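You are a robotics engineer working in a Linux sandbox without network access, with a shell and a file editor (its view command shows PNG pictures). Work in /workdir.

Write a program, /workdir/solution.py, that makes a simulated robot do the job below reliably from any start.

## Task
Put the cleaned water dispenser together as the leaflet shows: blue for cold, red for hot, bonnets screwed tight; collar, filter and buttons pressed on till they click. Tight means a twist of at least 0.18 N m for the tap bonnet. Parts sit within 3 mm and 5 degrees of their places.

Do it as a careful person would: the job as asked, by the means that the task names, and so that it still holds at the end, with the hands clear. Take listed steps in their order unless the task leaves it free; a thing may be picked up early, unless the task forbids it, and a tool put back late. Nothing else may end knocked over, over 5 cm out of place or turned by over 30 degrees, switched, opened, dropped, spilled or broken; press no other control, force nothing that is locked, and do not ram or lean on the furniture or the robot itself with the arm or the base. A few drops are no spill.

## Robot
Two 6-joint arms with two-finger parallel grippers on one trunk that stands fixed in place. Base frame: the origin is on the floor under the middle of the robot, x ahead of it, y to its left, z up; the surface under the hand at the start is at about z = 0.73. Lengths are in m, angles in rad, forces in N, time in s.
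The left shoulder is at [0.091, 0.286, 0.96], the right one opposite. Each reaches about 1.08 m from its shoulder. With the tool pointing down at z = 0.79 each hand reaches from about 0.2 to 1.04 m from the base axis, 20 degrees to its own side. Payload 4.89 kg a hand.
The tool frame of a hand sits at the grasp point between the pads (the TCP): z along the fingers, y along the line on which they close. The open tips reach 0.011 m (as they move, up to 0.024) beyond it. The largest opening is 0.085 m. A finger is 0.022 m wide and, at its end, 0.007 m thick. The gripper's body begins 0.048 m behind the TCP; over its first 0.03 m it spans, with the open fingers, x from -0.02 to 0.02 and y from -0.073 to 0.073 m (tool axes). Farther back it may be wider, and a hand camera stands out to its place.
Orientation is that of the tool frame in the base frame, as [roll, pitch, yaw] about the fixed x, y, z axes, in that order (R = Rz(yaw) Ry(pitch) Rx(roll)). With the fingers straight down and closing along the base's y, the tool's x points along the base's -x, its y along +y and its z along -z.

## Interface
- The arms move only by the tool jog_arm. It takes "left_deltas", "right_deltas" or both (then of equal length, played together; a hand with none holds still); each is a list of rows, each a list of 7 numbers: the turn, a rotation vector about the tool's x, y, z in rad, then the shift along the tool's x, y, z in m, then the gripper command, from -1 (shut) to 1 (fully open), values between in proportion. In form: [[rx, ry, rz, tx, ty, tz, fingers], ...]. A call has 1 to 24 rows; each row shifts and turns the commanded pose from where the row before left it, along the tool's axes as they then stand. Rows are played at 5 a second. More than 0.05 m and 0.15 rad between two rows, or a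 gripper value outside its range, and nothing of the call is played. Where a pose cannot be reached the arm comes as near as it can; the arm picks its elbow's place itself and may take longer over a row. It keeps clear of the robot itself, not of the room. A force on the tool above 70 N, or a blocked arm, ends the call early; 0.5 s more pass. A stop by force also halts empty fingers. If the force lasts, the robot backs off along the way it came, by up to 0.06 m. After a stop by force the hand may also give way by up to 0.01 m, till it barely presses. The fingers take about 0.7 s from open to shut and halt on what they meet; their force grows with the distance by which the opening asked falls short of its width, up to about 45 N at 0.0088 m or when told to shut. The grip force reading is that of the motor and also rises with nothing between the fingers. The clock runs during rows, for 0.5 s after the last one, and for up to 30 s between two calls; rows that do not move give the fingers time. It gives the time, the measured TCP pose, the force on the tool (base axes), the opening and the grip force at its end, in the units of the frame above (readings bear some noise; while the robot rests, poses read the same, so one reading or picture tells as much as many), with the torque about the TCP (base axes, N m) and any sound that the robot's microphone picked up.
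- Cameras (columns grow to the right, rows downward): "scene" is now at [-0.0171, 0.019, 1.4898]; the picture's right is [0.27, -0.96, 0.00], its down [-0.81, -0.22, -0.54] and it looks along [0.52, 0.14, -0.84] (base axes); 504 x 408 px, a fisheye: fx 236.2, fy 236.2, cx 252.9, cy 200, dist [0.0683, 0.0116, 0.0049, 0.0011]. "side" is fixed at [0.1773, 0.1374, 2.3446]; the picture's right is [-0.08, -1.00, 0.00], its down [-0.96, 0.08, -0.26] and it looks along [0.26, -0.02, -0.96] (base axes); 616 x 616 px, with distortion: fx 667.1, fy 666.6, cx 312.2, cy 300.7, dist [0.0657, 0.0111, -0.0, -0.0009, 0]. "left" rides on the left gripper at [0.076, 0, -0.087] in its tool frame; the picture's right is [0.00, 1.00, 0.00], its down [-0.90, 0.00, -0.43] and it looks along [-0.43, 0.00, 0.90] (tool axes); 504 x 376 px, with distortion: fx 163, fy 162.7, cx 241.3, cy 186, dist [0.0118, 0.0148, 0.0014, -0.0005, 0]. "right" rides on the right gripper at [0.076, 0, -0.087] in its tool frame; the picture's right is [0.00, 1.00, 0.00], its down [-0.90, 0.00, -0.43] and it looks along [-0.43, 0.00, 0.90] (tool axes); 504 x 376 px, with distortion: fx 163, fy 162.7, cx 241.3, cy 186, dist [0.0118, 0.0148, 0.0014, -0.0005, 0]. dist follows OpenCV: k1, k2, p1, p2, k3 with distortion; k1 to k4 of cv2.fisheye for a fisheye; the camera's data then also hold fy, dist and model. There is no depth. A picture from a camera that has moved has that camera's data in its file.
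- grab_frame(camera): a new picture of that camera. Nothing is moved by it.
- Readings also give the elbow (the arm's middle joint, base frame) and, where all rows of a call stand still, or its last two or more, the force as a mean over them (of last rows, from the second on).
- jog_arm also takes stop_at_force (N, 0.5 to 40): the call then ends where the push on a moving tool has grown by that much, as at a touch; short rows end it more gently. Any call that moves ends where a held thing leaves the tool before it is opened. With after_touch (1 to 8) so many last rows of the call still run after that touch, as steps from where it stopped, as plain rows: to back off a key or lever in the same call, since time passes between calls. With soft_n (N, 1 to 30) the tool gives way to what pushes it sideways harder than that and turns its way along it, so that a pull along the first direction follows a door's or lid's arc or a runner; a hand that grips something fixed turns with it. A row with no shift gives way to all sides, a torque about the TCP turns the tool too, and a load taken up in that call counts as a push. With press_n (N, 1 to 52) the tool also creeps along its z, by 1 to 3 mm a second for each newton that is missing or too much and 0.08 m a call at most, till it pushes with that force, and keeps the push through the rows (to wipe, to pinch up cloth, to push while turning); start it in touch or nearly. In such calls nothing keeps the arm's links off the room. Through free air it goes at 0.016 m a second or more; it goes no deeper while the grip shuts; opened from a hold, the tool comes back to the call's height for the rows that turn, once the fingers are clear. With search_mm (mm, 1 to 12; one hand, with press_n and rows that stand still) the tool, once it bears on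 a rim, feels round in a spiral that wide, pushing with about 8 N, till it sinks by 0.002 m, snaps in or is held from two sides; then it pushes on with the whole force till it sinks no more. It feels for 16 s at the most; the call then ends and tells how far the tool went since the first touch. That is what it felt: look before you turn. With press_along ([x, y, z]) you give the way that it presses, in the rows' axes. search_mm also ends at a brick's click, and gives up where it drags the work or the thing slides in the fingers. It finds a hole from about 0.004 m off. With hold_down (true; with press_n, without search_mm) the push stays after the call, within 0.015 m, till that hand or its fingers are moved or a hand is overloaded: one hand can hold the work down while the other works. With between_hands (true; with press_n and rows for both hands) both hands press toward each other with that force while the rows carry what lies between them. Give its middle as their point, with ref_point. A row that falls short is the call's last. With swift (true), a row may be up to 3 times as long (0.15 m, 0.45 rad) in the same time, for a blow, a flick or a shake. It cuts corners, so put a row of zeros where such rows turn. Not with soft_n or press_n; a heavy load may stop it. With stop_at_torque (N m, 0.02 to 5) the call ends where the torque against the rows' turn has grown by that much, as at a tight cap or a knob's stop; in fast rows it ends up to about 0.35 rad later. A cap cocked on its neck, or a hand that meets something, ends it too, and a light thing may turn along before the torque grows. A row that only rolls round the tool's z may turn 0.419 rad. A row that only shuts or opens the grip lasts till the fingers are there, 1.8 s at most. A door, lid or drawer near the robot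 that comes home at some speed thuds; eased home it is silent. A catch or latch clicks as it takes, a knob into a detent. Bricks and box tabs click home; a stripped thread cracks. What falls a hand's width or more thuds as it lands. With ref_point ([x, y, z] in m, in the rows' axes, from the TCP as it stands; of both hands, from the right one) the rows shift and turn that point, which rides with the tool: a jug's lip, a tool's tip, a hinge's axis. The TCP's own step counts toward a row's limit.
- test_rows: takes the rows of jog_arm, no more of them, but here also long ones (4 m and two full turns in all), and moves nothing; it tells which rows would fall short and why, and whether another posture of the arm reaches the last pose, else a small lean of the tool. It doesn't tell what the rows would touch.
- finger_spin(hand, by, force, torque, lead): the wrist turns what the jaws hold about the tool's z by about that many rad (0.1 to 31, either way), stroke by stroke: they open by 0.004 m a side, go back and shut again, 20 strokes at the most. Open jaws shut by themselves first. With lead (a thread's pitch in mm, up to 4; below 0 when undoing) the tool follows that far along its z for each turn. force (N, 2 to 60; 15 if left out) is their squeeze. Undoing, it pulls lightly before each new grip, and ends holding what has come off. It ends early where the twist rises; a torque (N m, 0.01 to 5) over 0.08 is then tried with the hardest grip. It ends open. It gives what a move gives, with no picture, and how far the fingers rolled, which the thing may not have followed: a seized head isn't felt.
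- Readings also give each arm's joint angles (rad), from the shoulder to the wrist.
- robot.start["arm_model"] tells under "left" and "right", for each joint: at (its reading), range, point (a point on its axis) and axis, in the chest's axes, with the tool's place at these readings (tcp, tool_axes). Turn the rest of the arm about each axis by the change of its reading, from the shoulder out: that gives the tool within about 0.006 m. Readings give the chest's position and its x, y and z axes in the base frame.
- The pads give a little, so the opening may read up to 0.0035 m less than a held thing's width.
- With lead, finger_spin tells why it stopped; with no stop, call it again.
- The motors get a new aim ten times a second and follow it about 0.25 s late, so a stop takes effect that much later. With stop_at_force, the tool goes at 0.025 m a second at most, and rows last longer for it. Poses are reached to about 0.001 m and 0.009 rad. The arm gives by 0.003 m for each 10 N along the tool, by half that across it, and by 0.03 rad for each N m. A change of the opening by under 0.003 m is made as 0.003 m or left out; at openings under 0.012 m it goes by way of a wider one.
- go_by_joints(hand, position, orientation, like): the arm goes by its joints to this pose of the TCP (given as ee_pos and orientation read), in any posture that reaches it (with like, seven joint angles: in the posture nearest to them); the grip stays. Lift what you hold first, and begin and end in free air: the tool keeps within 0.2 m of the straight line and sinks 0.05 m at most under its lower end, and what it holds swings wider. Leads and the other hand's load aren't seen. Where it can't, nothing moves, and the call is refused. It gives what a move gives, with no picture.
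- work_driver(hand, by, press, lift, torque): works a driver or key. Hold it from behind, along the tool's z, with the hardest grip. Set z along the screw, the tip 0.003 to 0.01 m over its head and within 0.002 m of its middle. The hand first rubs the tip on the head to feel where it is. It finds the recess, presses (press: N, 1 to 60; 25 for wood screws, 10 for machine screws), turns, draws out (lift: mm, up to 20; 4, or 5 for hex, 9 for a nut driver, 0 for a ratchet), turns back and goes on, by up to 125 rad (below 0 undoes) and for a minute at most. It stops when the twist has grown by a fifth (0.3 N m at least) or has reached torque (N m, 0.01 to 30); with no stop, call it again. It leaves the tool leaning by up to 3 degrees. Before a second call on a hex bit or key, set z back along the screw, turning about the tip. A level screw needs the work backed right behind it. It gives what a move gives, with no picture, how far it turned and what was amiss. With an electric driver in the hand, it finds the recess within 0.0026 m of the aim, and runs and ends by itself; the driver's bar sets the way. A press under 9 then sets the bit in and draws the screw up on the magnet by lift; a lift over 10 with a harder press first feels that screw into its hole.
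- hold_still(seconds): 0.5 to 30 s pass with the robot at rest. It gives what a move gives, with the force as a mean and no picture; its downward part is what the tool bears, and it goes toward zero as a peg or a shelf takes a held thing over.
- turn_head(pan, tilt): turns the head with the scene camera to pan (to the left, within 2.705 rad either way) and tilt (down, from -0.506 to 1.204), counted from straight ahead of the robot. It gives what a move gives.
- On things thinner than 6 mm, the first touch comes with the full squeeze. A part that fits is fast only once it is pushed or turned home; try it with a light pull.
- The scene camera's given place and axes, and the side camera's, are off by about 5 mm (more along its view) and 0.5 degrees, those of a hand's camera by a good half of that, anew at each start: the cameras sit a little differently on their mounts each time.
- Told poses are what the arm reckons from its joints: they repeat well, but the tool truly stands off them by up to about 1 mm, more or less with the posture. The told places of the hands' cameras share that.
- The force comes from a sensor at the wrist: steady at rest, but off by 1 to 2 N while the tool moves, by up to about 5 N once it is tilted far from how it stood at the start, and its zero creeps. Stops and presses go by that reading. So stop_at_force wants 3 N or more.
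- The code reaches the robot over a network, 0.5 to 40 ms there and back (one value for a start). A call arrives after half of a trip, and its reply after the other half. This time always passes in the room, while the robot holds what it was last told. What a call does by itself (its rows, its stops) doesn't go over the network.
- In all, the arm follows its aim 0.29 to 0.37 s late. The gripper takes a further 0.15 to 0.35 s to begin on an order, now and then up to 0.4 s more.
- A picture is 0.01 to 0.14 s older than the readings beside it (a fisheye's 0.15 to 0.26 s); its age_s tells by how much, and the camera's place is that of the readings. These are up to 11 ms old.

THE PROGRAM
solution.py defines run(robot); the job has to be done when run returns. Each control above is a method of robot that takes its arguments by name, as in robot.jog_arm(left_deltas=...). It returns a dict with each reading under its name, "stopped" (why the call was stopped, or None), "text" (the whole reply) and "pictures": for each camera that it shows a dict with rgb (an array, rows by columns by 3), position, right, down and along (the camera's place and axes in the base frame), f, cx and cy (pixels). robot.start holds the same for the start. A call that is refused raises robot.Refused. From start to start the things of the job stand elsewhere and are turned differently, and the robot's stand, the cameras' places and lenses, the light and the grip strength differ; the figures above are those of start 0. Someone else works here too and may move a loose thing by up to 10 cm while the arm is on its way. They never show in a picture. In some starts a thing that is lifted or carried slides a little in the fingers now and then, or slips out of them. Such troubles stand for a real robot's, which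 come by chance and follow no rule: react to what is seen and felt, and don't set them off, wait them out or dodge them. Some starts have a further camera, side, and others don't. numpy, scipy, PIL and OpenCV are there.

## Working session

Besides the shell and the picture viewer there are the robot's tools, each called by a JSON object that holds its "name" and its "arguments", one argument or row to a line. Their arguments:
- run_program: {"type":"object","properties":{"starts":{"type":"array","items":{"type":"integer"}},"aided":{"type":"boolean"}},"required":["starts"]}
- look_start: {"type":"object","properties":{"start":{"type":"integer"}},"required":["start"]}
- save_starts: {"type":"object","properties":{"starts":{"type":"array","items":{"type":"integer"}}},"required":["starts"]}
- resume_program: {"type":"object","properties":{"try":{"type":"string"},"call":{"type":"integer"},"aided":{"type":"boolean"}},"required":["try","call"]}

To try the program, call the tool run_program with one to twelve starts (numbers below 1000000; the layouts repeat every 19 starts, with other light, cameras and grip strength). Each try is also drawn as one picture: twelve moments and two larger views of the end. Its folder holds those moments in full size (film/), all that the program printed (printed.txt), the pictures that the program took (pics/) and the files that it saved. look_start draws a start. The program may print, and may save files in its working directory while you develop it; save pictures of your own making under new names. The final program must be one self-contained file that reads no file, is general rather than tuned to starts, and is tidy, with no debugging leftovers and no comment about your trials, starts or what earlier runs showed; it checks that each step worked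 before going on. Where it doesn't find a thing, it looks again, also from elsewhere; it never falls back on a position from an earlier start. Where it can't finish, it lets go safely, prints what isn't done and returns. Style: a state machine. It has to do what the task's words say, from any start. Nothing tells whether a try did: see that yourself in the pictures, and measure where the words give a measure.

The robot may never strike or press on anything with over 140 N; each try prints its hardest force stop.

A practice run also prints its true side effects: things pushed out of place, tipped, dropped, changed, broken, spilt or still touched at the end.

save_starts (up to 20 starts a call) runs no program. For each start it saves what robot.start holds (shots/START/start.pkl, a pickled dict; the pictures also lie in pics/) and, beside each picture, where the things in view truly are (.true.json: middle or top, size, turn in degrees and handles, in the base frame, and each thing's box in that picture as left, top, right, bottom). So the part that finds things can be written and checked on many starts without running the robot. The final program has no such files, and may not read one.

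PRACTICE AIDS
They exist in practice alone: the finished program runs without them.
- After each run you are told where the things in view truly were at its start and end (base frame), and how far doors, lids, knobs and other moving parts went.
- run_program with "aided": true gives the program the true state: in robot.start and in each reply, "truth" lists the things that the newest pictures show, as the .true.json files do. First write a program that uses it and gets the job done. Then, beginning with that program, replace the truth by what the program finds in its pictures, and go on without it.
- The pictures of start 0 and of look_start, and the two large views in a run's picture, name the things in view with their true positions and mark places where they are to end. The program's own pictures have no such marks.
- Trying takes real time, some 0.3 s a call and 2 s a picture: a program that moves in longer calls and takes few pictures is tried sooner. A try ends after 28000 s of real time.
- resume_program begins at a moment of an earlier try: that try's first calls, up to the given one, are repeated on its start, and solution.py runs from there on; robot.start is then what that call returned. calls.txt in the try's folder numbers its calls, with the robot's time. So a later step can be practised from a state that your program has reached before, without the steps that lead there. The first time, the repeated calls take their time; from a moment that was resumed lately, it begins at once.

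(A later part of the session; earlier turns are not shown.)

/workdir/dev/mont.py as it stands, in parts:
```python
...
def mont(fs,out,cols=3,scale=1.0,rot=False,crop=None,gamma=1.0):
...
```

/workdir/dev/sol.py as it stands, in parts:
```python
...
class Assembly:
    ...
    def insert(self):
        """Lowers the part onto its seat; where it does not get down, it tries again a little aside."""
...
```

{"name": "run_program", "arguments": {
  "starts": [235,236,237,238,239,240,241,242,243,244,245,246]
}}

```text
start 235: the program ran to its end; ended at 1602 s after 762 calls; force stops 0; side effects: none; picture: runs/054_start235/film.png
truly, at the start (base frame, m): tank baffle middle [0.66, 0.293, 0.756], turned 148.0 degrees; tap valve middle [0.426, 0.194, 0.759], turned 152.0 degrees; tap spring middle [0.576, 0.153, 0.742], turned -45.0 degrees; tap valve middle [0.53, 0.404, 0.759], turned 135.0 degrees; tap spring middle [0.441, 0.141, 0.742], turned -76.0 degrees; drip pan middle [0.506, 0.188, 0.742], turned -90.0 degrees; drip grille middle [0.433, -0.216, 0.741], turned 77.0 degrees; bottle collar middle [0.584, -0.24, 0.758], turned -155.0 degrees; tap bonnet middle [0.385, -0.021, 0.74], turned -36.0 degrees; tap button middle [0.394, 0.101, 0.738], turned -153.0 degrees; tap bonnet middle [0.452, -0.419, 0.74], turned -38.0 degrees; tap button middle [0.661, 0.171, 0.738], turned -141.0 degrees; desk water dispenser middle [0.57, 0.0, 0.837], turned -90.0 degrees
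truly, at the end (base frame, m): tank baffle middle [0.615, 0.0, 0.886], turned 149.0 degrees; tap valve middle [0.468, 0.036, 0.891], turned 159.0 degrees; tap spring middle [0.467, -0.034, 0.888], turned -5.0 degrees; tap valve middle [0.468, -0.034, 0.891], turned 137.0 degrees; tap spring middle [0.468, 0.035, 0.888], turned -73.0 degrees; drip pan middle [0.469, 0.0, 0.746], turned 90.0 degrees; drip grille middle [0.47, -0.001, 0.76], turned -90.0 degrees; bottle collar middle [0.615, 0.0, 0.945], turned -157.0 degrees; air filter middle [0.543, -0.072, 0.948], turned 74.0 degrees; tap bonnet middle [0.468, 0.036, 0.895], turned -55.0 degrees; tap button middle [0.468, 0.036, 0.919], turned -161.0 degrees; tap bonnet middle [0.468, -0.034, 0.895], turned -19.0 degrees; tap button middle [0.468, -0.034, 0.919], turned -100.0 degrees
drip pan: it slipped out of the fingers
drip pan: it slipped out of the fingers
The dispenser is put together.

start 236: the program ran to its end; ended at 1302 s after 579 calls; force stops 0; side effects: none; picture: runs/054_start236/film.png
truly, at the start (base frame, m): tank baffle middle [0.635, 0.306, 0.756], turned -86.0 degrees; tap valve middle [0.586, -0.057, 0.759], turned 42.0 degrees; tap valve middle [0.545, 0.361, 0.759], turned 152.0 degrees; tap spring middle [0.497, 0.271, 0.742], turned 110.0 degrees; drip pan middle [0.442, 0.49, 0.742], turned -106.0 degrees; drip grille middle [0.418, -0.148, 0.741], turned -97.0 degrees; bottle collar middle [0.75, -0.183, 0.758], turned -91.0 degrees; air filter middle [0.561, -0.263, 0.743], turned 21.0 degrees; tap bonnet middle [0.593, -0.11, 0.74], turned 174.0 degrees; tap button middle [0.446, 0.281, 0.738], turned -171.0 degrees; tap bonnet middle [0.496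, -0.197, 0.74], turned -40.0 degrees; tap button middle [0.417, -0.299, 0.738], turned 22.0 degrees; desk water dispenser middle [0.57, 0.1, 0.837], turned -90.0 degrees
truly, at the end (base frame, m): tank baffle middle [0.615, 0.099, 0.886], turned -82.0 degrees; tap valve middle [0.469, 0.134, 0.891], turned 16.0 degrees; tap valve middle [0.469, 0.065, 0.891], turned 156.0 degrees; tap spring middle [0.469, 0.134, 0.888], turned 113.0 degrees; drip pan middle [0.47, 0.098, 0.746], turned 90.0 degrees; drip grille middle [0.469, 0.097, 0.76], turned 90.0 degrees; bottle collar middle [0.616, 0.099, 0.945], turned -90.0 degrees; air filter middle [0.544, 0.027, 0.948], turned 25.0 degrees; tap bonnet middle [0.469, 0.134, 0.895], turned -173.0 degrees; tap button middle [0.469, 0.134, 0.919], turned -173.0 degrees; tap bonnet middle [0.469, 0.064, 0.895], turned -28.0 degrees; tap button middle [0.469, 0.065, 0.919], turned 27.0 degrees
The dispenser is put together.

start 237: the program ran to its end; ended at 1315 s after 600 calls; force stops 0; side effects: none; picture: runs/054_start237/film.png
truly, at the start (base frame, m): tank baffle middle [0.612, 0.352, 0.756], turned -122.0 degrees; tap valve middle [0.55, -0.278, 0.759], turned -152.0 degrees; tap spring middle [0.482, 0.49, 0.742], turned 16.0 degrees; tap valve middle [0.412, 0.52, 0.759], turned -43.0 degrees; tap spring middle [0.634, 0.244, 0.742], turned -126.0 degrees; drip pan middle [0.413, 0.329, 0.742], turned -80.0 degrees; drip grille middle [0.418, -0.162, 0.741], turned -90.0 degrees; bottle collar middle [0.673, -0.214, 0.758], turned -172.0 degrees; air filter middle [0.693, -0.08, 0.743], turned -175.0 degrees; tap bonnet middle [0.589, -0.072, 0.74], turned -175.0 degrees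; tap button middle [0.511, 0.262, 0.738], turned -79.0 degrees; tap bonnet middle [0.479, -0.09, 0.74], turned 9.0 degrees; tap button middle [0.485, -0.18, 0.738], turned 176.0 degrees; desk water dispenser middle [0.57, 0.1, 0.837], turned -90.0 degrees; leaflet middle [0.832, 0.481, 0.863], turned -94.0 degrees
truly, at the end (base frame, m): tank baffle middle [0.616, 0.099, 0.886], turned -120.0 degrees; tap valve middle [0.468, 0.133, 0.891], turned -155.0 degrees; tap spring middle [0.468, 0.133, 0.888], turned 13.0 degrees; tap valve middle [0.468, 0.063, 0.891], turned -53.0 degrees; tap spring middle [0.469, 0.063, 0.888], turned -71.0 degrees; drip pan middle [0.47, 0.097, 0.746], turned 90.0 degrees; drip grille middle [0.47, 0.097, 0.76], turned 90.0 degrees; bottle collar middle [0.616, 0.099, 0.945], turned -172.0 degrees; air filter middle [0.544, 0.026, 0.948], turned 152.0 degrees; tap bonnet middle [0.469, 0.063, 0.895], turned 155.0 degrees; tap button middle [0.468, 0.133, 0.919], turned -52.0 degrees; tap bonnet middle [0.468, 0.133, 0.895], turned 20.0 degrees; tap button middle [0.468, 0.063, 0.919], turned 177.0 degrees
The dispenser is put together.

start 238: the program ran to its end; ended at 6093 s after 2519 calls; force stops 0; side effects: none; picture: runs/054_start238/film.png
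truly, at the start (base frame, m): tank baffle middle [0.594, 0.197, 0.756], turned -67.0 degrees; tap valve middle [0.805, -0.177, 0.759], turned -30.0 degrees; tap spring middle [0.319, 0.311, 0.742], turned 68.0 degrees; tap valve middle [0.545, 0.104, 0.759], turned 106.0 degrees; tap spring middle [0.735, 0.052, 0.742], turned 155.0 degrees; drip pan middle [0.444, 0.165, 0.742], turned 128.0 degrees; drip grille middle [0.408, -0.258, 0.741], turned 95.0 degrees; bottle collar middle [0.619, -0.439, 0.758], turned 19.0 degrees; air filter middle [0.639, -0.207, 0.743], turned -34.0 degrees; tap bonnet middle [0.605, -0.282, 0.74], turned 2.0 degrees; tap button middle [0.398, 0.344, 0.738], turned -149.0 degrees; tap bonnet middle [0.456, -0.407, 0.74], turned -52.0 degrees; tap button middle [0.327, -0.131, 0.738], turned 21.0 degrees; desk water dispenser middle [0.52, -0.05, 0.837], turned -90.0 degrees
truly, at the end (base frame, m): tank baffle middle [0.564, -0.051, 0.886], turned -62.0 degrees; tap valve middle [0.416, -0.017, 0.891], turned -36.0 degrees; tap spring middle [0.417, -0.017, 0.888], turned 74.0 degrees; tap valve middle [0.418, -0.087, 0.891], turned 170.0 degrees; drip pan middle [0.418, -0.053, 0.746], turned 91.0 degrees; drip grille middle [0.417, -0.054, 0.76], turned -89.0 degrees; bottle collar middle [0.564, -0.051, 0.945], turned 24.0 degrees; air filter middle [0.493, -0.123, 0.948], turned 51.0 degrees; tap bonnet middle [0.417, -0.017, 0.895], turned 22.0 degrees; tap button middle [0.416, -0.017, 0.919], turned -153.0 degrees; tap bonnet middle [0.418, -0.087, 0.895], turned -43.0 degrees; tap button middle [0.418, -0.087, 0.919], turned 34.0 degrees
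collar: it slipped out of the fingers
filter: it slipped out of the fingers
cold spring: it slipped out of the fingers
hot spring: it slipped out of the fingers
grille: it slipped out of the fingers
grille: it is not seen on its seat
grille: it is not seen on its seat
grille: it is not seen on its seat
grille: it is not seen on its seat
grille: it is not seen on its seat
grille: it is not seen on its seat
grille: it is not seen on its seat
grille: it is not seen on its seat
Not done: grille

start 239: the program ran to its end; ended at 1644 s after 748 calls; force stops 0; side effects: none; picture: runs/054_start239/film.png
truly, at the start (base frame, m): tank baffle middle [0.796, 0.451, 0.756], turned 16.0 degrees; tap valve middle [0.499, 0.194, 0.759], turned 97.0 degrees; tap spring middle [0.74, 0.222, 0.742], turned 147.0 degrees; tap valve middle [0.49, -0.058, 0.759], turned 106.0 degrees; tap spring middle [0.849, 0.039, 0.742], turned 65.0 degrees; drip pan middle [0.585, 0.477, 0.742], turned -33.0 degrees; drip grille middle [0.522, -0.245, 0.741], turned -109.0 degrees; bottle collar middle [0.821, -0.195, 0.758], turned 111.0 degrees; air filter middle [0.944, 0.025, 0.743], turned 46.0 degrees; tap bonnet middle [0.665, -0.317, 0.74], turned 174.0 degrees; tap button middle [0.884, 0.142, 0.738], turned 74.0 degrees; tap bonnet middle [0.586, -0.066, 0.74], turned -146.0 degrees; tap button middle [0.504, -0.124, 0.738], turned -137.0 degrees; desk water dispenser middle [0.67, 0.1, 0.837], turned -90.0 degrees; leaflet middle [1.024, 0.469, 0.863], turned -89.0 degrees
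truly, at the end (base frame, m): tank baffle middle [0.714, 0.101, 0.886], turned 14.0 degrees; tap valve middle [0.567, 0.138, 0.891], turned 86.0 degrees; tap spring middle [0.568, 0.137, 0.888], turned -114.0 degrees; tap valve middle [0.567, 0.068, 0.891], turned 121.0 degrees; tap spring middle [0.568, 0.069, 0.888], turned -107.0 degrees; drip pan middle [0.568, 0.103, 0.746], turned 89.0 degrees; drip grille middle [0.569, 0.104, 0.76], turned -91.0 degrees; bottle collar middle [0.714, 0.101, 0.945], turned 109.0 degrees; air filter middle [0.642, 0.03, 0.948], turned 153.0 degrees; tap bonnet middle [0.568, 0.138, 0.895], turned -174.0 degrees; tap button middle [0.567, 0.138, 0.919], turned 17.0 degrees; tap bonnet middle [0.567, 0.068, 0.895], turned -143.0 degrees; tap button middle [0.567, 0.068, 0.919], turned -134.0 degrees
hot spring: the fingers met something
hot spring: the fingers met something
The dispenser is put together.

start 240: the program ran to its end; ended at 1310 s after 611 calls; force stops 0; side effects: none; picture: runs/054_start240/film.png
truly, at the start (base frame, m): tank baffle middle [0.705, 0.339, 0.756], turned 141.0 degrees; tap valve middle [0.649, -0.221, 0.759], turned 47.0 degrees; tap spring middle [0.484, 0.235, 0.742], turned -178.0 degrees; tap valve middle [0.622, 0.109, 0.759], turned -34.0 degrees; tap spring middle [0.67, 0.165, 0.742], turned -41.0 degrees; drip pan middle [0.766, 0.145, 0.742], turned 127.0 degrees; drip grille middle [0.639, -0.335, 0.741], turned 91.0 degrees; bottle collar middle [0.822, -0.473, 0.758], turned -78.0 degrees; air filter middle [0.511, -0.301, 0.743], turned -106.0 degrees; tap bonnet middle [0.539, -0.225, 0.74], turned 84.0 degrees; tap button middle [0.578, 0.154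, 0.738], turned 128.0 degrees; tap bonnet middle [0.749, -0.197, 0.74], turned -45.0 degrees; tap button middle [0.494, 0.089, 0.738], turned -47.0 degrees; desk water dispenser middle [0.67, -0.05, 0.837], turned -90.0 degrees
truly, at the end (base frame, m): tank baffle middle [0.717, -0.05, 0.886], turned 138.0 degrees; tap valve middle [0.57, -0.015, 0.891], turned 12.0 degrees; tap spring middle [0.569, -0.086, 0.888], turned 174.0 degrees; tap valve middle [0.569, -0.085, 0.891], turned -11.0 degrees; drip pan middle [0.571, -0.051, 0.746], turned -90.0 degrees; drip grille middle [0.57, -0.052, 0.76], turned 90.0 degrees; bottle collar middle [0.717, -0.05, 0.945], turned -80.0 degrees; air filter middle [0.645, -0.122, 0.948], turned -112.0 degrees; tap bonnet middle [0.57, -0.015, 0.895], turned 97.0 degrees; tap button middle [0.57, -0.015, 0.919], turned 133.0 degrees; tap bonnet middle [0.57, -0.085, 0.895], turned -85.0 degrees; tap button middle [0.569, -0.085, 0.919], turned -46.0 degrees
The dispenser is put together.

start 241: the program ran to its end; ended at 1523 s after 719 calls; force stops 0; side effects: none; picture: runs/054_start241/film.png
truly, at the start (base frame, m): tank baffle middle [0.81, -0.297, 0.756], turned -29.0 degrees; tap valve middle [0.719, 0.245, 0.759], turned -164.0 degrees; tap spring middle [0.926, -0.299, 0.742], turned 134.0 degrees; tap valve middle [0.581, 0.007, 0.759], turned 135.0 degrees; tap spring middle [0.713, -0.294, 0.742], turned -79.0 degrees; drip pan middle [0.807, -0.154, 0.742], turned 157.0 degrees; drip grille middle [0.844, 0.389, 0.741], turned 97.0 degrees; bottle collar middle [0.623, 0.368, 0.758], turned 57.0 degrees; air filter middle [0.601, 0.134, 0.743], turned -136.0 degrees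; tap bonnet middle [0.92, 0.253, 0.74], turned -110.0 degrees; tap button middle [0.921, -0.221, 0.738], turned 129.0 degrees; tap bonnet middle [0.965, 0.086, 0.74], turned 57.0 degrees; tap button middle [0.797, 0.267, 0.738], turned 159.0 degrees; leaflet middle [0.488, -0.239, 0.863], turned 89.0 degrees; desk water dispenser middle [0.78, 0.05, 0.837], turned 90.0 degrees; pack of surface wipes middle [0.4, 0.53, 0.756], turned 98.0 degrees
truly, at the end (base frame, m): tank baffle middle [0.733, 0.051, 0.886], turned 135.0 degrees; tap valve middle [0.88, 0.014, 0.891], turned -27.0 degrees; tap spring middle [0.88, 0.085, 0.888], turned -98.0 degrees; tap valve middle [0.881, 0.085, 0.891], turned -144.0 degrees; tap spring middle [0.88, 0.014, 0.888], turned 95.0 degrees; drip pan middle [0.879, 0.051, 0.746], turned -90.0 degrees; drip grille middle [0.88, 0.05, 0.76], turned 90.0 degrees; bottle collar middle [0.733, 0.05, 0.945], turned -107.0 degrees; air filter middle [0.805, 0.122, 0.948], turned 81.0 degrees; tap bonnet middle [0.88, 0.015, 0.895], turned -123.0 degrees; tap button middle [0.88, 0.014, 0.919], turned 44.0 degrees; tap bonnet middle [0.88, 0.085, 0.895], turned -31.0 degrees; tap button middle [0.881, 0.085, 0.919], turned -2.0 degrees; leaflet middle [0.488, -0.239, 0.863], turned 89.0 degrees
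The dispenser is put together.

start 242: the program ran to its end; ended at 1389 s after 674 calls; force stops 0; side effects: none; picture: runs/054_start242/film.png
truly, at the start (base frame, m): tank baffle middle [0.767, 0.301, 0.756], turned 164.0 degrees; tap valve middle [0.546, 0.076, 0.759], turned -28.0 degrees; tap spring middle [0.857, 0.268, 0.742], turned 135.0 degrees; tap valve middle [0.551, -0.182, 0.759], turned -17.0 degrees; tap spring middle [0.708, 0.185, 0.742], turned -13.0 degrees; drip pan middle [0.579, 0.225, 0.742], turned 105.0 degrees; drip grille middle [0.653, -0.297, 0.741], turned 118.0 degrees; bottle collar middle [0.912, -0.392, 0.758], turned 6.0 degrees; air filter middle [0.798, -0.143, 0.743], turned 88.0 degrees; tap bonnet middle [0.907, -0.135, 0.74], turned 66.0 degrees; tap button middle [0.769, 0.402, 0.738], turned 0.0 degrees; tap bonnet middle [0.671, -0.182, 0.74], turned 144.0 degrees; tap button middle [0.533, -0.022, 0.738], turned 104.0 degrees; desk water dispenser middle [0.72, 0.0, 0.837], turned -90.0 degrees
truly, at the end (base frame, m): tank baffle middle [0.765, -0.001, 0.886], turned 163.0 degrees; tap valve middle [0.618, 0.032, 0.891], turned -51.0 degrees; tap spring middle [0.619, -0.037, 0.888], turned 174.0 degrees; tap valve middle [0.619, -0.037, 0.891], turned -15.0 degrees; tap spring middle [0.618, 0.032, 0.888], turned -3.0 degrees; drip pan middle [0.62, -0.003, 0.746], turned -89.0 degrees; drip grille middle [0.621, -0.002, 0.76], turned 91.0 degrees; bottle collar middle [0.766, -0.001, 0.945], turned 4.0 degrees; air filter middle [0.694, -0.073, 0.948], turned 19.0 degrees; tap bonnet middle [0.618, 0.033, 0.895], turned 64.0 degrees; tap button middle [0.618, 0.032, 0.919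], turned -2.0 degrees; tap bonnet middle [0.619, -0.037, 0.895], turned 99.0 degrees; tap button middle [0.619, -0.037, 0.919], turned 63.0 degrees
cold bonnet: the part is no longer where it was
The dispenser is put together.

start 243: the program ran to its end; ended at 1297 s after 580 calls; force stops 0; side effects: none; picture: runs/054_start243/film.png
truly, at the start (base frame, m): tank baffle middle [0.686, 0.397, 0.756], turned 117.0 degrees; tap valve middle [0.503, -0.234, 0.759], turned 54.0 degrees; tap spring middle [0.613, 0.21, 0.742], turned 92.0 degrees; tap valve middle [0.668, 0.25, 0.759], turned 58.0 degrees; tap spring middle [0.546, 0.157, 0.742], turned -61.0 degrees; drip pan middle [0.477, 0.324, 0.742], turned 110.0 degrees; drip grille middle [0.446, -0.341, 0.741], turned 91.0 degrees; bottle collar middle [0.792, -0.202, 0.758], turned -97.0 degrees; air filter middle [0.443, -0.13, 0.743], turned 154.0 degrees; tap bonnet middle [0.594, -0.317, 0.74], turned -4.0 degrees; tap button middle [0.738, 0.13, 0.738], turned 105.0 degrees; tap bonnet middle [0.446, -0.183, 0.74], turned 75.0 degrees; tap button middle [0.68, -0.345, 0.738], turned 13.0 degrees; desk water dispenser middle [0.62, 0.0, 0.837], turned -90.0 degrees; leaflet middle [0.912, 0.345, 0.863], turned -104.0 degrees
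truly, at the end (base frame, m): tank baffle middle [0.666, -0.001, 0.886], turned 114.0 degrees; tap valve middle [0.519, 0.034, 0.891], turned 55.0 degrees; tap spring middle [0.519, 0.034, 0.888], turned 97.0 degrees; tap valve middle [0.519, -0.036, 0.891], turned 50.0 degrees; tap spring middle [0.519, -0.035, 0.888], turned -49.0 degrees; drip pan middle [0.52, -0.001, 0.746], turned 90.0 degrees; drip grille middle [0.519, -0.001, 0.76], turned -90.0 degrees; bottle collar middle [0.666, 0.0, 0.945], turned -102.0 degrees; air filter middle [0.594, -0.072, 0.948], turned -142.0 degrees; tap bonnet middle [0.519, 0.035, 0.895], turned 7.0 degrees; tap button middle [0.519, 0.034, 0.919], turned -2.0 degrees; tap bonnet middle [0.519, -0.035, 0.895], turned 94.0 degrees; tap button middle [0.519, -0.036, 0.919], turned 10.0 degrees
The dispenser is put together.

start 244: the program ran to its end; ended at 2775 s after 1340 calls; force stops 0; side effects: wd button1 on the floor; picture: runs/054_start244/film.png
truly, at the start (base frame, m): tank baffle middle [0.66, 0.366, 0.756], turned 99.0 degrees; tap valve middle [0.44, 0.174, 0.759], turned 96.0 degrees; tap spring middle [0.633, 0.197, 0.742], turned 101.0 degrees; tap valve middle [0.487, -0.087, 0.759], turned -87.0 degrees; tap spring middle [0.346, 0.046, 0.742], turned 120.0 degrees; drip pan middle [0.48, 0.323, 0.742], turned 89.0 degrees; drip grille middle [0.361, -0.257, 0.741], turned -75.0 degrees; bottle collar middle [0.641, -0.148, 0.758], turned -48.0 degrees; air filter middle [0.507, -0.128, 0.743], turned -81.0 degrees; tap bonnet middle [0.491, -0.285, 0.74], turned 36.0 degrees; tap button middle [0.486, 0.434, 0.738], turned -112.0 degrees; tap bonnet middle [0.334,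 -0.068, 0.74], turned 156.0 degrees; tap button middle [0.432, -0.087, 0.738], turned -11.0 degrees; desk water dispenser middle [0.52, 0.05, 0.837], turned -90.0 degrees; leaflet middle [0.848, 0.397, 0.863], turned -89.0 degrees
truly, at the end (base frame, m): tank baffle middle [0.561, 0.048, 0.886], turned 96.0 degrees; tap valve middle [0.416, 0.087, 0.891], turned 27.0 degrees; tap spring middle [0.414, 0.017, 0.888], turned 146.0 degrees; tap valve middle [0.413, 0.018, 0.891], turned -167.0 degrees; tap spring middle [0.416, 0.087, 0.888], turned -142.0 degrees; drip pan middle [0.48, 0.323, 0.742], turned 89.0 degrees; drip grille middle [0.361, -0.257, 0.741], turned -75.0 degrees; bottle collar middle [0.561, 0.048, 0.945], turned -51.0 degrees; air filter middle [0.487, -0.022, 0.948], turned -47.0 degrees; tap bonnet middle [0.413, 0.018, 0.895], turned 62.0 degrees; tap button middle [0.416, 0.087, 0.919], turned 175.0 degrees; tap bonnet middle [0.416, 0.088, 0.895], turned 174.0 degrees; tap button middle [-0.093, -0.76, 0.012], turned -60.0 degrees
collar: it stops 3 mm too high
hot button: it slipped out of the fingers
hot button: it slipped out of the fingers
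hot button: the part is not in sight
hot button: the part is not in sight
hot button: the part is not in sight
hot button: the part is not in sight
hot button: the part is not in sight
hot button: the part is not in sight
hot button: the part is not in sight
Not done: hot button, drip pan, grille

start 245: the program ran to its end; ended at 1762 s after 852 calls; force stops 0; side effects: none; picture: runs/054_start245/film.png
truly, at the start (base frame, m): tank baffle middle [0.672, 0.421, 0.756], turned 130.0 degrees; tap valve middle [0.738, -0.101, 0.759], turned -105.0 degrees; tap spring middle [0.639, 0.243, 0.742], turned 42.0 degrees; tap valve middle [0.58, 0.151, 0.759], turned -125.0 degrees; tap spring middle [0.731, 0.229, 0.742], turned -53.0 degrees; drip pan middle [0.457, 0.224, 0.742], turned -118.0 degrees; drip grille middle [0.528, -0.397, 0.741], turned -179.0 degrees; bottle collar middle [0.704, -0.359, 0.758], turned -97.0 degrees; air filter middle [0.456, -0.321, 0.743], turned -91.0 degrees; tap bonnet middle [0.459, -0.188, 0.74], turned -82.0 degrees; tap button middle [0.764, 0.083, 0.738], turned 165.0 degrees; tap bonnet middle [0.382, -0.172, 0.74], turned 169.0 degrees; tap button middle [0.411, -0.374, 0.738], turned 33.0 degrees; desk water dispenser middle [0.57, 0.0, 0.837], turned -90.0 degrees
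truly, at the end (base frame, m): tank baffle middle [0.618, 0.0, 0.886], turned 128.0 degrees; tap valve middle [0.47, 0.035, 0.891], turned 118.0 degrees; tap spring middle [0.469, 0.035, 0.888], turned 35.0 degrees; tap valve middle [0.47, -0.035, 0.891], turned -66.0 degrees; tap spring middle [0.469, -0.035, 0.888], turned 102.0 degrees; drip pan middle [0.47, -0.001, 0.746], turned 91.0 degrees; drip grille middle [0.471, -0.002, 0.76], turned 91.0 degrees; bottle collar middle [0.617, 0.0, 0.945], turned -96.0 degrees; air filter middle [0.545, -0.072, 0.948], turned -140.0 degrees; tap bonnet middle [0.47, -0.035, 0.895], turned -65.0 degrees; tap button middle [0.47, 0.035, 0.919], turned 95.0 degrees; tap bonnet middle [0.47, 0.035, 0.895], turned 177.0 degrees; tap button middle [0.47, -0.035, 0.919], turned 35.0 degrees
collar: it slipped out of the fingers
filter: it slipped out of the fingers
hot spring: it slipped out of the fingers
The dispenser is put together.

start 246: the program ran to its end; ended at 1393 s after 654 calls; force stops 0; side effects: none; picture: runs/054_start246/film.png
truly, at the start (base frame, m): tank baffle middle [0.79, 0.226, 0.756], turned 97.0 degrees; tap valve middle [0.859, 0.058, 0.759], turned -34.0 degrees; tap spring middle [0.517, 0.093, 0.742], turned -92.0 degrees; tap valve middle [0.686, 0.202, 0.759], turned 145.0 degrees; tap spring middle [0.589, 0.184, 0.742], turned -7.0 degrees; drip pan middle [0.508, 0.328, 0.742], turned -87.0 degrees; drip grille middle [0.549, -0.324, 0.741], turned 105.0 degrees; bottle collar middle [0.767, -0.408, 0.758], turned 75.0 degrees; air filter middle [0.881, -0.101, 0.743], turned -88.0 degrees; tap bonnet middle [0.689, -0.264, 0.74], turned 161.0 degrees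; tap button middle [0.689, 0.262, 0.738], turned -166.0 degrees; tap bonnet middle [0.641, -0.379, 0.74], turned 91.0 degrees; tap button middle [0.62, -0.196, 0.738], turned -89.0 degrees; desk water dispenser middle [0.67, -0.05, 0.837], turned -90.0 degrees
truly, at the end (base frame, m): tank baffle middle [0.716, -0.05, 0.886], turned 105.0 degrees; tap valve middle [0.569, -0.016, 0.891], turned -120.0 degrees; tap spring middle [0.568, -0.086, 0.888], turned -72.0 degrees; tap valve middle [0.569, -0.086, 0.891], turned 141.0 degrees; tap spring middle [0.57, -0.017, 0.888], turned -2.0 degrees; drip pan middle [0.57, -0.051, 0.746], turned 90.0 degrees; drip grille middle [0.571, -0.049, 0.76], turned -90.0 degrees; bottle collar middle [0.717, -0.05, 0.945], turned 79.0 degrees; air filter middle [0.645, -0.123, 0.948], turned -15.0 degrees; tap bonnet middle [0.569, -0.016, 0.895], turned 174.0 degrees; tap button middle [0.569, -0.016, 0.919], turned -165.0 degrees; tap bonnet middle [0.57, -0.086, 0.895], turned 107.0 degrees; tap button middle [0.569, -0.086, 0.919], turned -122.0 degrees
hot spring: the part is no longer where it was
The dispenser is put together.
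```

```bash
cd /workdir; du -sh . ; for s in 235 236 237 240 241 242 243 245 246; do rm -rf runs/054_start$s/pics; done; ls runs/054_start238/pics | wc -l; ls runs/054_start244/pics | wc -l; ls runs/054_start238/pics | tail -6; cmp solution.py bak/final_v5.py && echo same; du -sh .
```

```text
957M	.
660
524
956_left.json
956_left.png
964_right.json
964_right.png
968_right.json
968_right.png
same
762M	.
```

View /workdir/runs/054_start244/film.png

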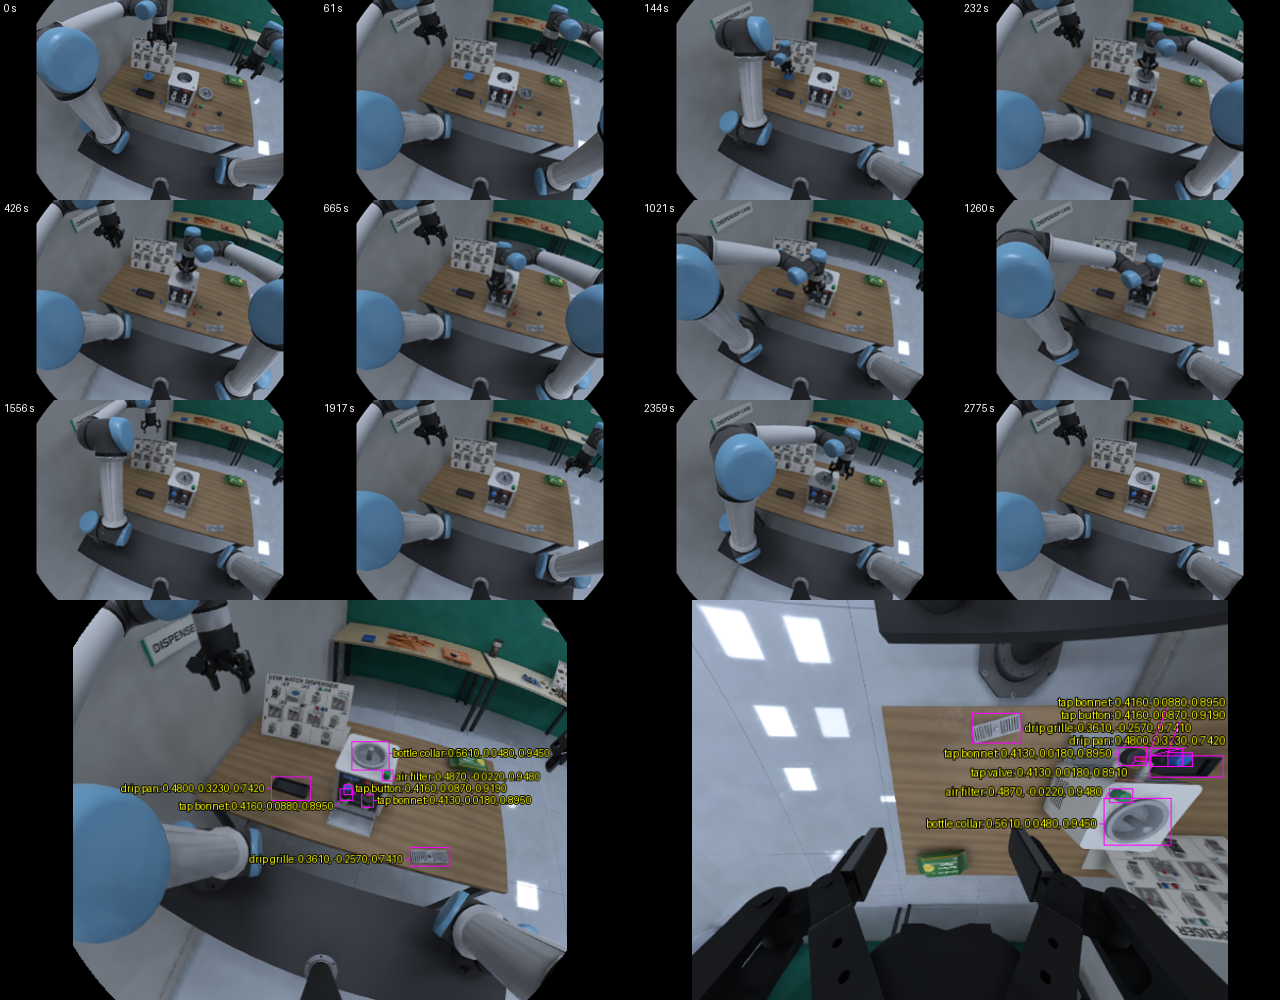

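```bash
cd /workdir; ls runs/054_start244/pics | grep png | sed 's/.png//' | sort -n | tr '\n' ' ' | cut -c1-3000; echo; cat runs/054_start244/pics/$(ls runs/054_start244/pics | grep json | head -1); echo; ls runs/054_start238/pics | grep png | sed 's/.png//' | sort -n | tr '\n' ' ' | tail -c 2200; cat dev/mont.py
```

```text
000_left 000_right 000_scene 000_side 006_left 009_left 014_left 017_left 022_left 025_left 031_right 035_right 040_right 043_right 049_right 052_right 056_right 060_right 063_right 072_left 076_left 079_left 087_left 093_left 101_left 106_left 110_left 120_right 125_right 132_right 214_right 217_right 221_right 224_right 229_right 232_right 237_left 240_left 244_left 247_left 252_left 255_left 264_right 271_right 277_right 290_right 294_right 298_right 305_right 318_right 324_right 329_right 336_right 343_right 353_left 356_left 364_left 371_left 380_right 384_right 390_right 413_right 421_left 428_left 436_left 445_left 449_left 452_left 458_left 525_left 530_left 533_left 539_left 610_right 619_left 623_left 630_left 645_left 654_right 661_right 674_right 677_right 681_right 684_right 688_right 691_right 696_left 700_left 704_left 707_left 711_left 714_left 720_left 725_left 738_left 741_left 746_left 749_left 752_left 755_left 760_right 763_right 767_right 770_right 774_right 777_right 783_left 787_left 791_left 796_left 799_left 802_left 805_left 808_left 812_left 820_right 823_right 827_right 835_right 839_right 843_right 846_right 850_right 853_right 858_left 861_left 865_left 868_left 872_left 875_left 879_left 883_left 887_left 892_left 895_left 898_left 901_left 904_left 908_left 912_left 921_right 925_right 933_right 936_right 941_right 944_right 948_right 951_right 956_left 959_left 963_left 966_left 970_left 973_left 977_left 981_left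 985_left 989_left 992_left 995_left 999_left 1002_left 1006_left 1014_right 1017_right 1021_right 1029_right 1032_right 1036_right 1039_right 1042_right 1045_right 1050_left 1053_left 1057_left 1061_left 1065_left 1068_left 1072_left 1076_left 1080_left 1084_left 1087_left 1090_left 1093_left 1096_left 1100_left 1108_right 1111_right 1116_right 1124_right 1127_right 1131_right 1134_right 1138_right 1141_right 1146_left 1149_left 1153_left 1156_left 1160_left 1163_left 1167_left 1171_left 1175_left 1179_left 1183_left 1186_left 1189_left 1192_left 1196_left 1204_right 1207_right 1211_right 1219_right 1222_right 1226_right 1229_right 1233_right 1236_right 1241_left 1244_left 1248_left 1251_left 1255_left 1259_left 1263_left 1267_left 1271_left 1275_left 1278_left 1281_left 1284_left 1287_left 1291_left 1299_right 1302_right 1306_right 1314_right 1317_right 1322_right 1325_right 1329_right 1332_right 1337_left 1340_left 1344_left 1347_left 1351_left 1354_left 1358_left 1362_left 1366_left 1370_left 1373_left 1376_left 1379_left 1382_left 1386_left 1394_right 1397_right 1402_right 

{"position": [0.502, 0.2345, 1.2098], "right": [-0.0015, 1.0, 0.0007], "down": [0.9043, 0.001, 0.4269], "along": [0.4269, 0.0013, -0.9043], "f": 163.0, "cx": 241.3, "cy": 186.0, "fy": 162.7, "dist": [0.0118, 0.0148, 0.0014, -0.0005, 0], "model": "radial", "age_s": 0.043}
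_right 701_right 709_right 779_left 787_right 795_right 801_right 822_left 827_left 835_left 841_left 855_left 863_right 866_right 889_left 898_right 902_right 917_right 920_right 924_right 927_right 931_right 934_right 939_left 942_left 946_left 949_left 953_left 956_left 964_right 968_right 1022_left 1030_right 1038_left 1081_left 1090_right 1098_left 1142_left 1150_right 1158_left 1167_left 1170_left 1175_left 1178_left 1182_left 1185_left 1190_right 1193_right 1197_right 1200_right 1204_right 1207_right 1213_left 1217_left 1221_left 1225_left 1229_left 1237_right 1246_left 1289_left 1297_right 1305_left 1348_left 1356_right 1364_left 1373_left 1376_left 1380_left 1383_left 1387_left 1390_left 1395_right 1398_right 1403_right 1406_right 1410_right 1413_right 1419_left 1423_left 1427_left 1431_left 1435_left 1443_right 1451_left 1494_left 1502_right 1510_left 1554_left 1562_right 1570_left 1579_left 1582_left 1586_left 1590_left 1594_left 1597_left 1602_right 1605_right 1609_right 1612_right 1616_right 1619_right 1625_left 1629_left 1633_left 1637_left 1641_left 1649_right 1657_left 1701_left 1709_right 1717_left 1761_left 1769_right 1777_left 1786_left 1789_left 1793_left 1796_left 1800_left 1803_left 1808_right 1811_right 1815_right 1818_right 1821_right 1824_right 1831_left 1835_left 1839_left 1843_left 1847_left 1855_right 1863_left 1905_left 1914_right 1922_left 1966_left 1974_right 1982_left 1992_left 1995_left 1999_left 2002_left 2006_left 2009_left 2014_right 2017_right 2021_right 2024_right 2028_right 2031_right 2037_left 2041_left 2045_left 2049_left 2053_left 2061_right 2069_left 2112_left 2120_right 2128_left 2170_left 2179_right 2187_left 2196_left 2199_left 2203_left 2206_left 2210_left 2213_left 2218_right 2221_right 2225_right 2228_right 2232_right 2235_right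 2241_left 2245_left 2249_left 2253_left 2257_left 2265_right 2273_left 2316_left 2324_right 2332_left 2374_left 2382_right 2391_left 2400_left 2403_left 2407_left 2410_left 2414_left 2417_left 2422_right 2425_right 2429_right 2432_right 2436_right 2439_right 2445_left 2449_left 2453_left 2457_left 2461_left 2469_right 2477_left 2521_left 2529_right 2537_left 2580_left 2588_right 2596_left import cv2,numpy as np,sys,os
def mont(fs,out,cols=3,scale=1.0,rot=False,crop=None,gamma=1.0):
    ims=[]
    for f in fs:
        im=cv2.imread(f) if isinstance(f,str) else f
        if crop: im=im[crop[1]:crop[3],crop[0]:crop[2]]
        if rot: im=cv2.rotate(im,cv2.ROTATE_180)
        if gamma!=1: im=(255*(im/255.)**gamma).astype(np.uint8)
        im=cv2.resize(im,None,fx=scale,fy=scale,interpolation=cv2.INTER_CUBIC)
        if isinstance(f,str): cv2.putText(im,os.path.basename(f)[:-4],(4,14),0,0.5,(0,255,255),1)
        ims.append(im)
    H=max(i.shape[0] for i in ims);W=max(i.shape[1] for i in ims)
    ims=[cv2.copyMakeBorder(i,0,H-i.shape[0],0,W-i.shape[1],0) for i in ims]
    while len(ims)%cols: ims.append(np.zeros_like(ims[0]))
    cv2.imwrite(out,np.vstack([np.hstack(ims[r:r+cols]) for r in range(0,len(ims),cols)]))
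```

```bash
cd /workdir; python - <<'EOF'
import sys; sys.path.insert(0,'dev')
from mont import mont
d='runs/054_start244/pics/'
mont([d+n+'.png' for n in '654_right 661_right 674_right 677_right 681_right 684_right 696_left 700_left 704_left 711_left 714_left 720_left 725_left 738_left 760_right 767_right'.split()],'tmp/a.png',4,0.85)
d='runs/054_start238/pics/'
mont([d+n+'.png' for n in '1022_left 1030_right 1038_left 1081_left 1090_right 1098_left 2521_left 2529_right 2537_left'.split()],'tmp/b.png',3,1.2)
EOF
sed -n 650,740p runs/054_start244/calls.txt | awk '{printf "%s %s %s | ", $1,$2,$4}'
```

```text
650 1487.3 test_rows | 651 1490.2 jog_arm | 652 1490.2 grab_frame | 653 1490.3 test_rows | 654 1495.8 jog_arm | 655 1496.7 jog_arm | 656 1496.7 grab_frame | 657 1496.8 test_rows | 658 1500.1 jog_arm | 659 1500.1 grab_frame | 660 1506.9 jog_arm | 661 1507.0 test_rows | 662 1512.5 jog_arm | 663 1515.1 jog_arm | 664 1516.2 jog_arm | 665 1516.3 grab_frame | 666 1518.0 jog_arm | 667 1520.2 jog_arm | 668 1522.2 jog_arm | 669 1524.3 jog_arm | 670 1524.4 grab_frame | 671 1525.7 jog_arm | 672 1527.4 jog_arm | 673 1529.5 jog_arm | 674 1529.5 test_rows | 675 1533.0 jog_arm | 676 1533.1 test_rows | 677 1538.6 jog_arm | 678 1541.5 jog_arm | 679 1543.4 jog_arm | 680 1544.5 jog_arm | 681 1544.5 test_rows | 682 1547.4 jog_arm | 683 1547.5 grab_frame | 684 1547.5 test_rows | 685 1550.2 jog_arm | 686 1550.3 grab_frame | 687 1550.3 test_rows | 688 1555.8 jog_arm | 689 1556.7 jog_arm | 690 1556.8 grab_frame | 691 1556.8 test_rows | 692 1560.5 jog_arm | 693 1560.6 grab_frame | 694 1560.6 test_rows | 695 1566.1 jog_arm | 696 1566.2 grab_frame | 697 1566.3 test_rows | 698 1569.0 jog_arm | 699 1569.0 grab_frame | 700 1569.1 test_rows | 701 1574.2 jog_arm | 702 1574.2 test_rows | 703 1577.1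 jog_arm | 704 1577.2 grab_frame | 705 1577.2 test_rows | 706 1579.9 jog_arm | 707 1580.0 grab_frame | 708 1580.1 test_rows | 709 1585.6 jog_arm | 710 1586.5 jog_arm | 711 1586.5 grab_frame | 712 1586.6 test_rows | 713 1590.3 jog_arm | 714 1590.3 grab_frame | 715 1590.4 test_rows | 716 1595.9 jog_arm | 717 1596.8 jog_arm | 718 1596.8 grab_frame | 719 1596.9 test_rows | 720 1599.6 jog_arm | 721 1599.6 grab_frame | 722 1602.4 test_rows | 723 1607.3 jog_arm | 724 1607.4 test_rows | 725 1612.9 jog_arm | 726 1617.6 jog_arm | 727 1617.6 grab_frame | 728 1618.4 test_rows | 729 1623.9 jog_arm | 730 1629.2 jog_arm | 731 1629.2 grab_frame | 732 1629.8 test_rows | 733 1635.3 jog_arm | 734 1636.4 jog_arm | 735 1636.5 grab_frame | 736 1637.2 test_rows | 737 1642.7 jog_arm | 738 1643.8 jog_arm | 739 1643.8 grab_frame | 740 1645.8 test_rows | 
```

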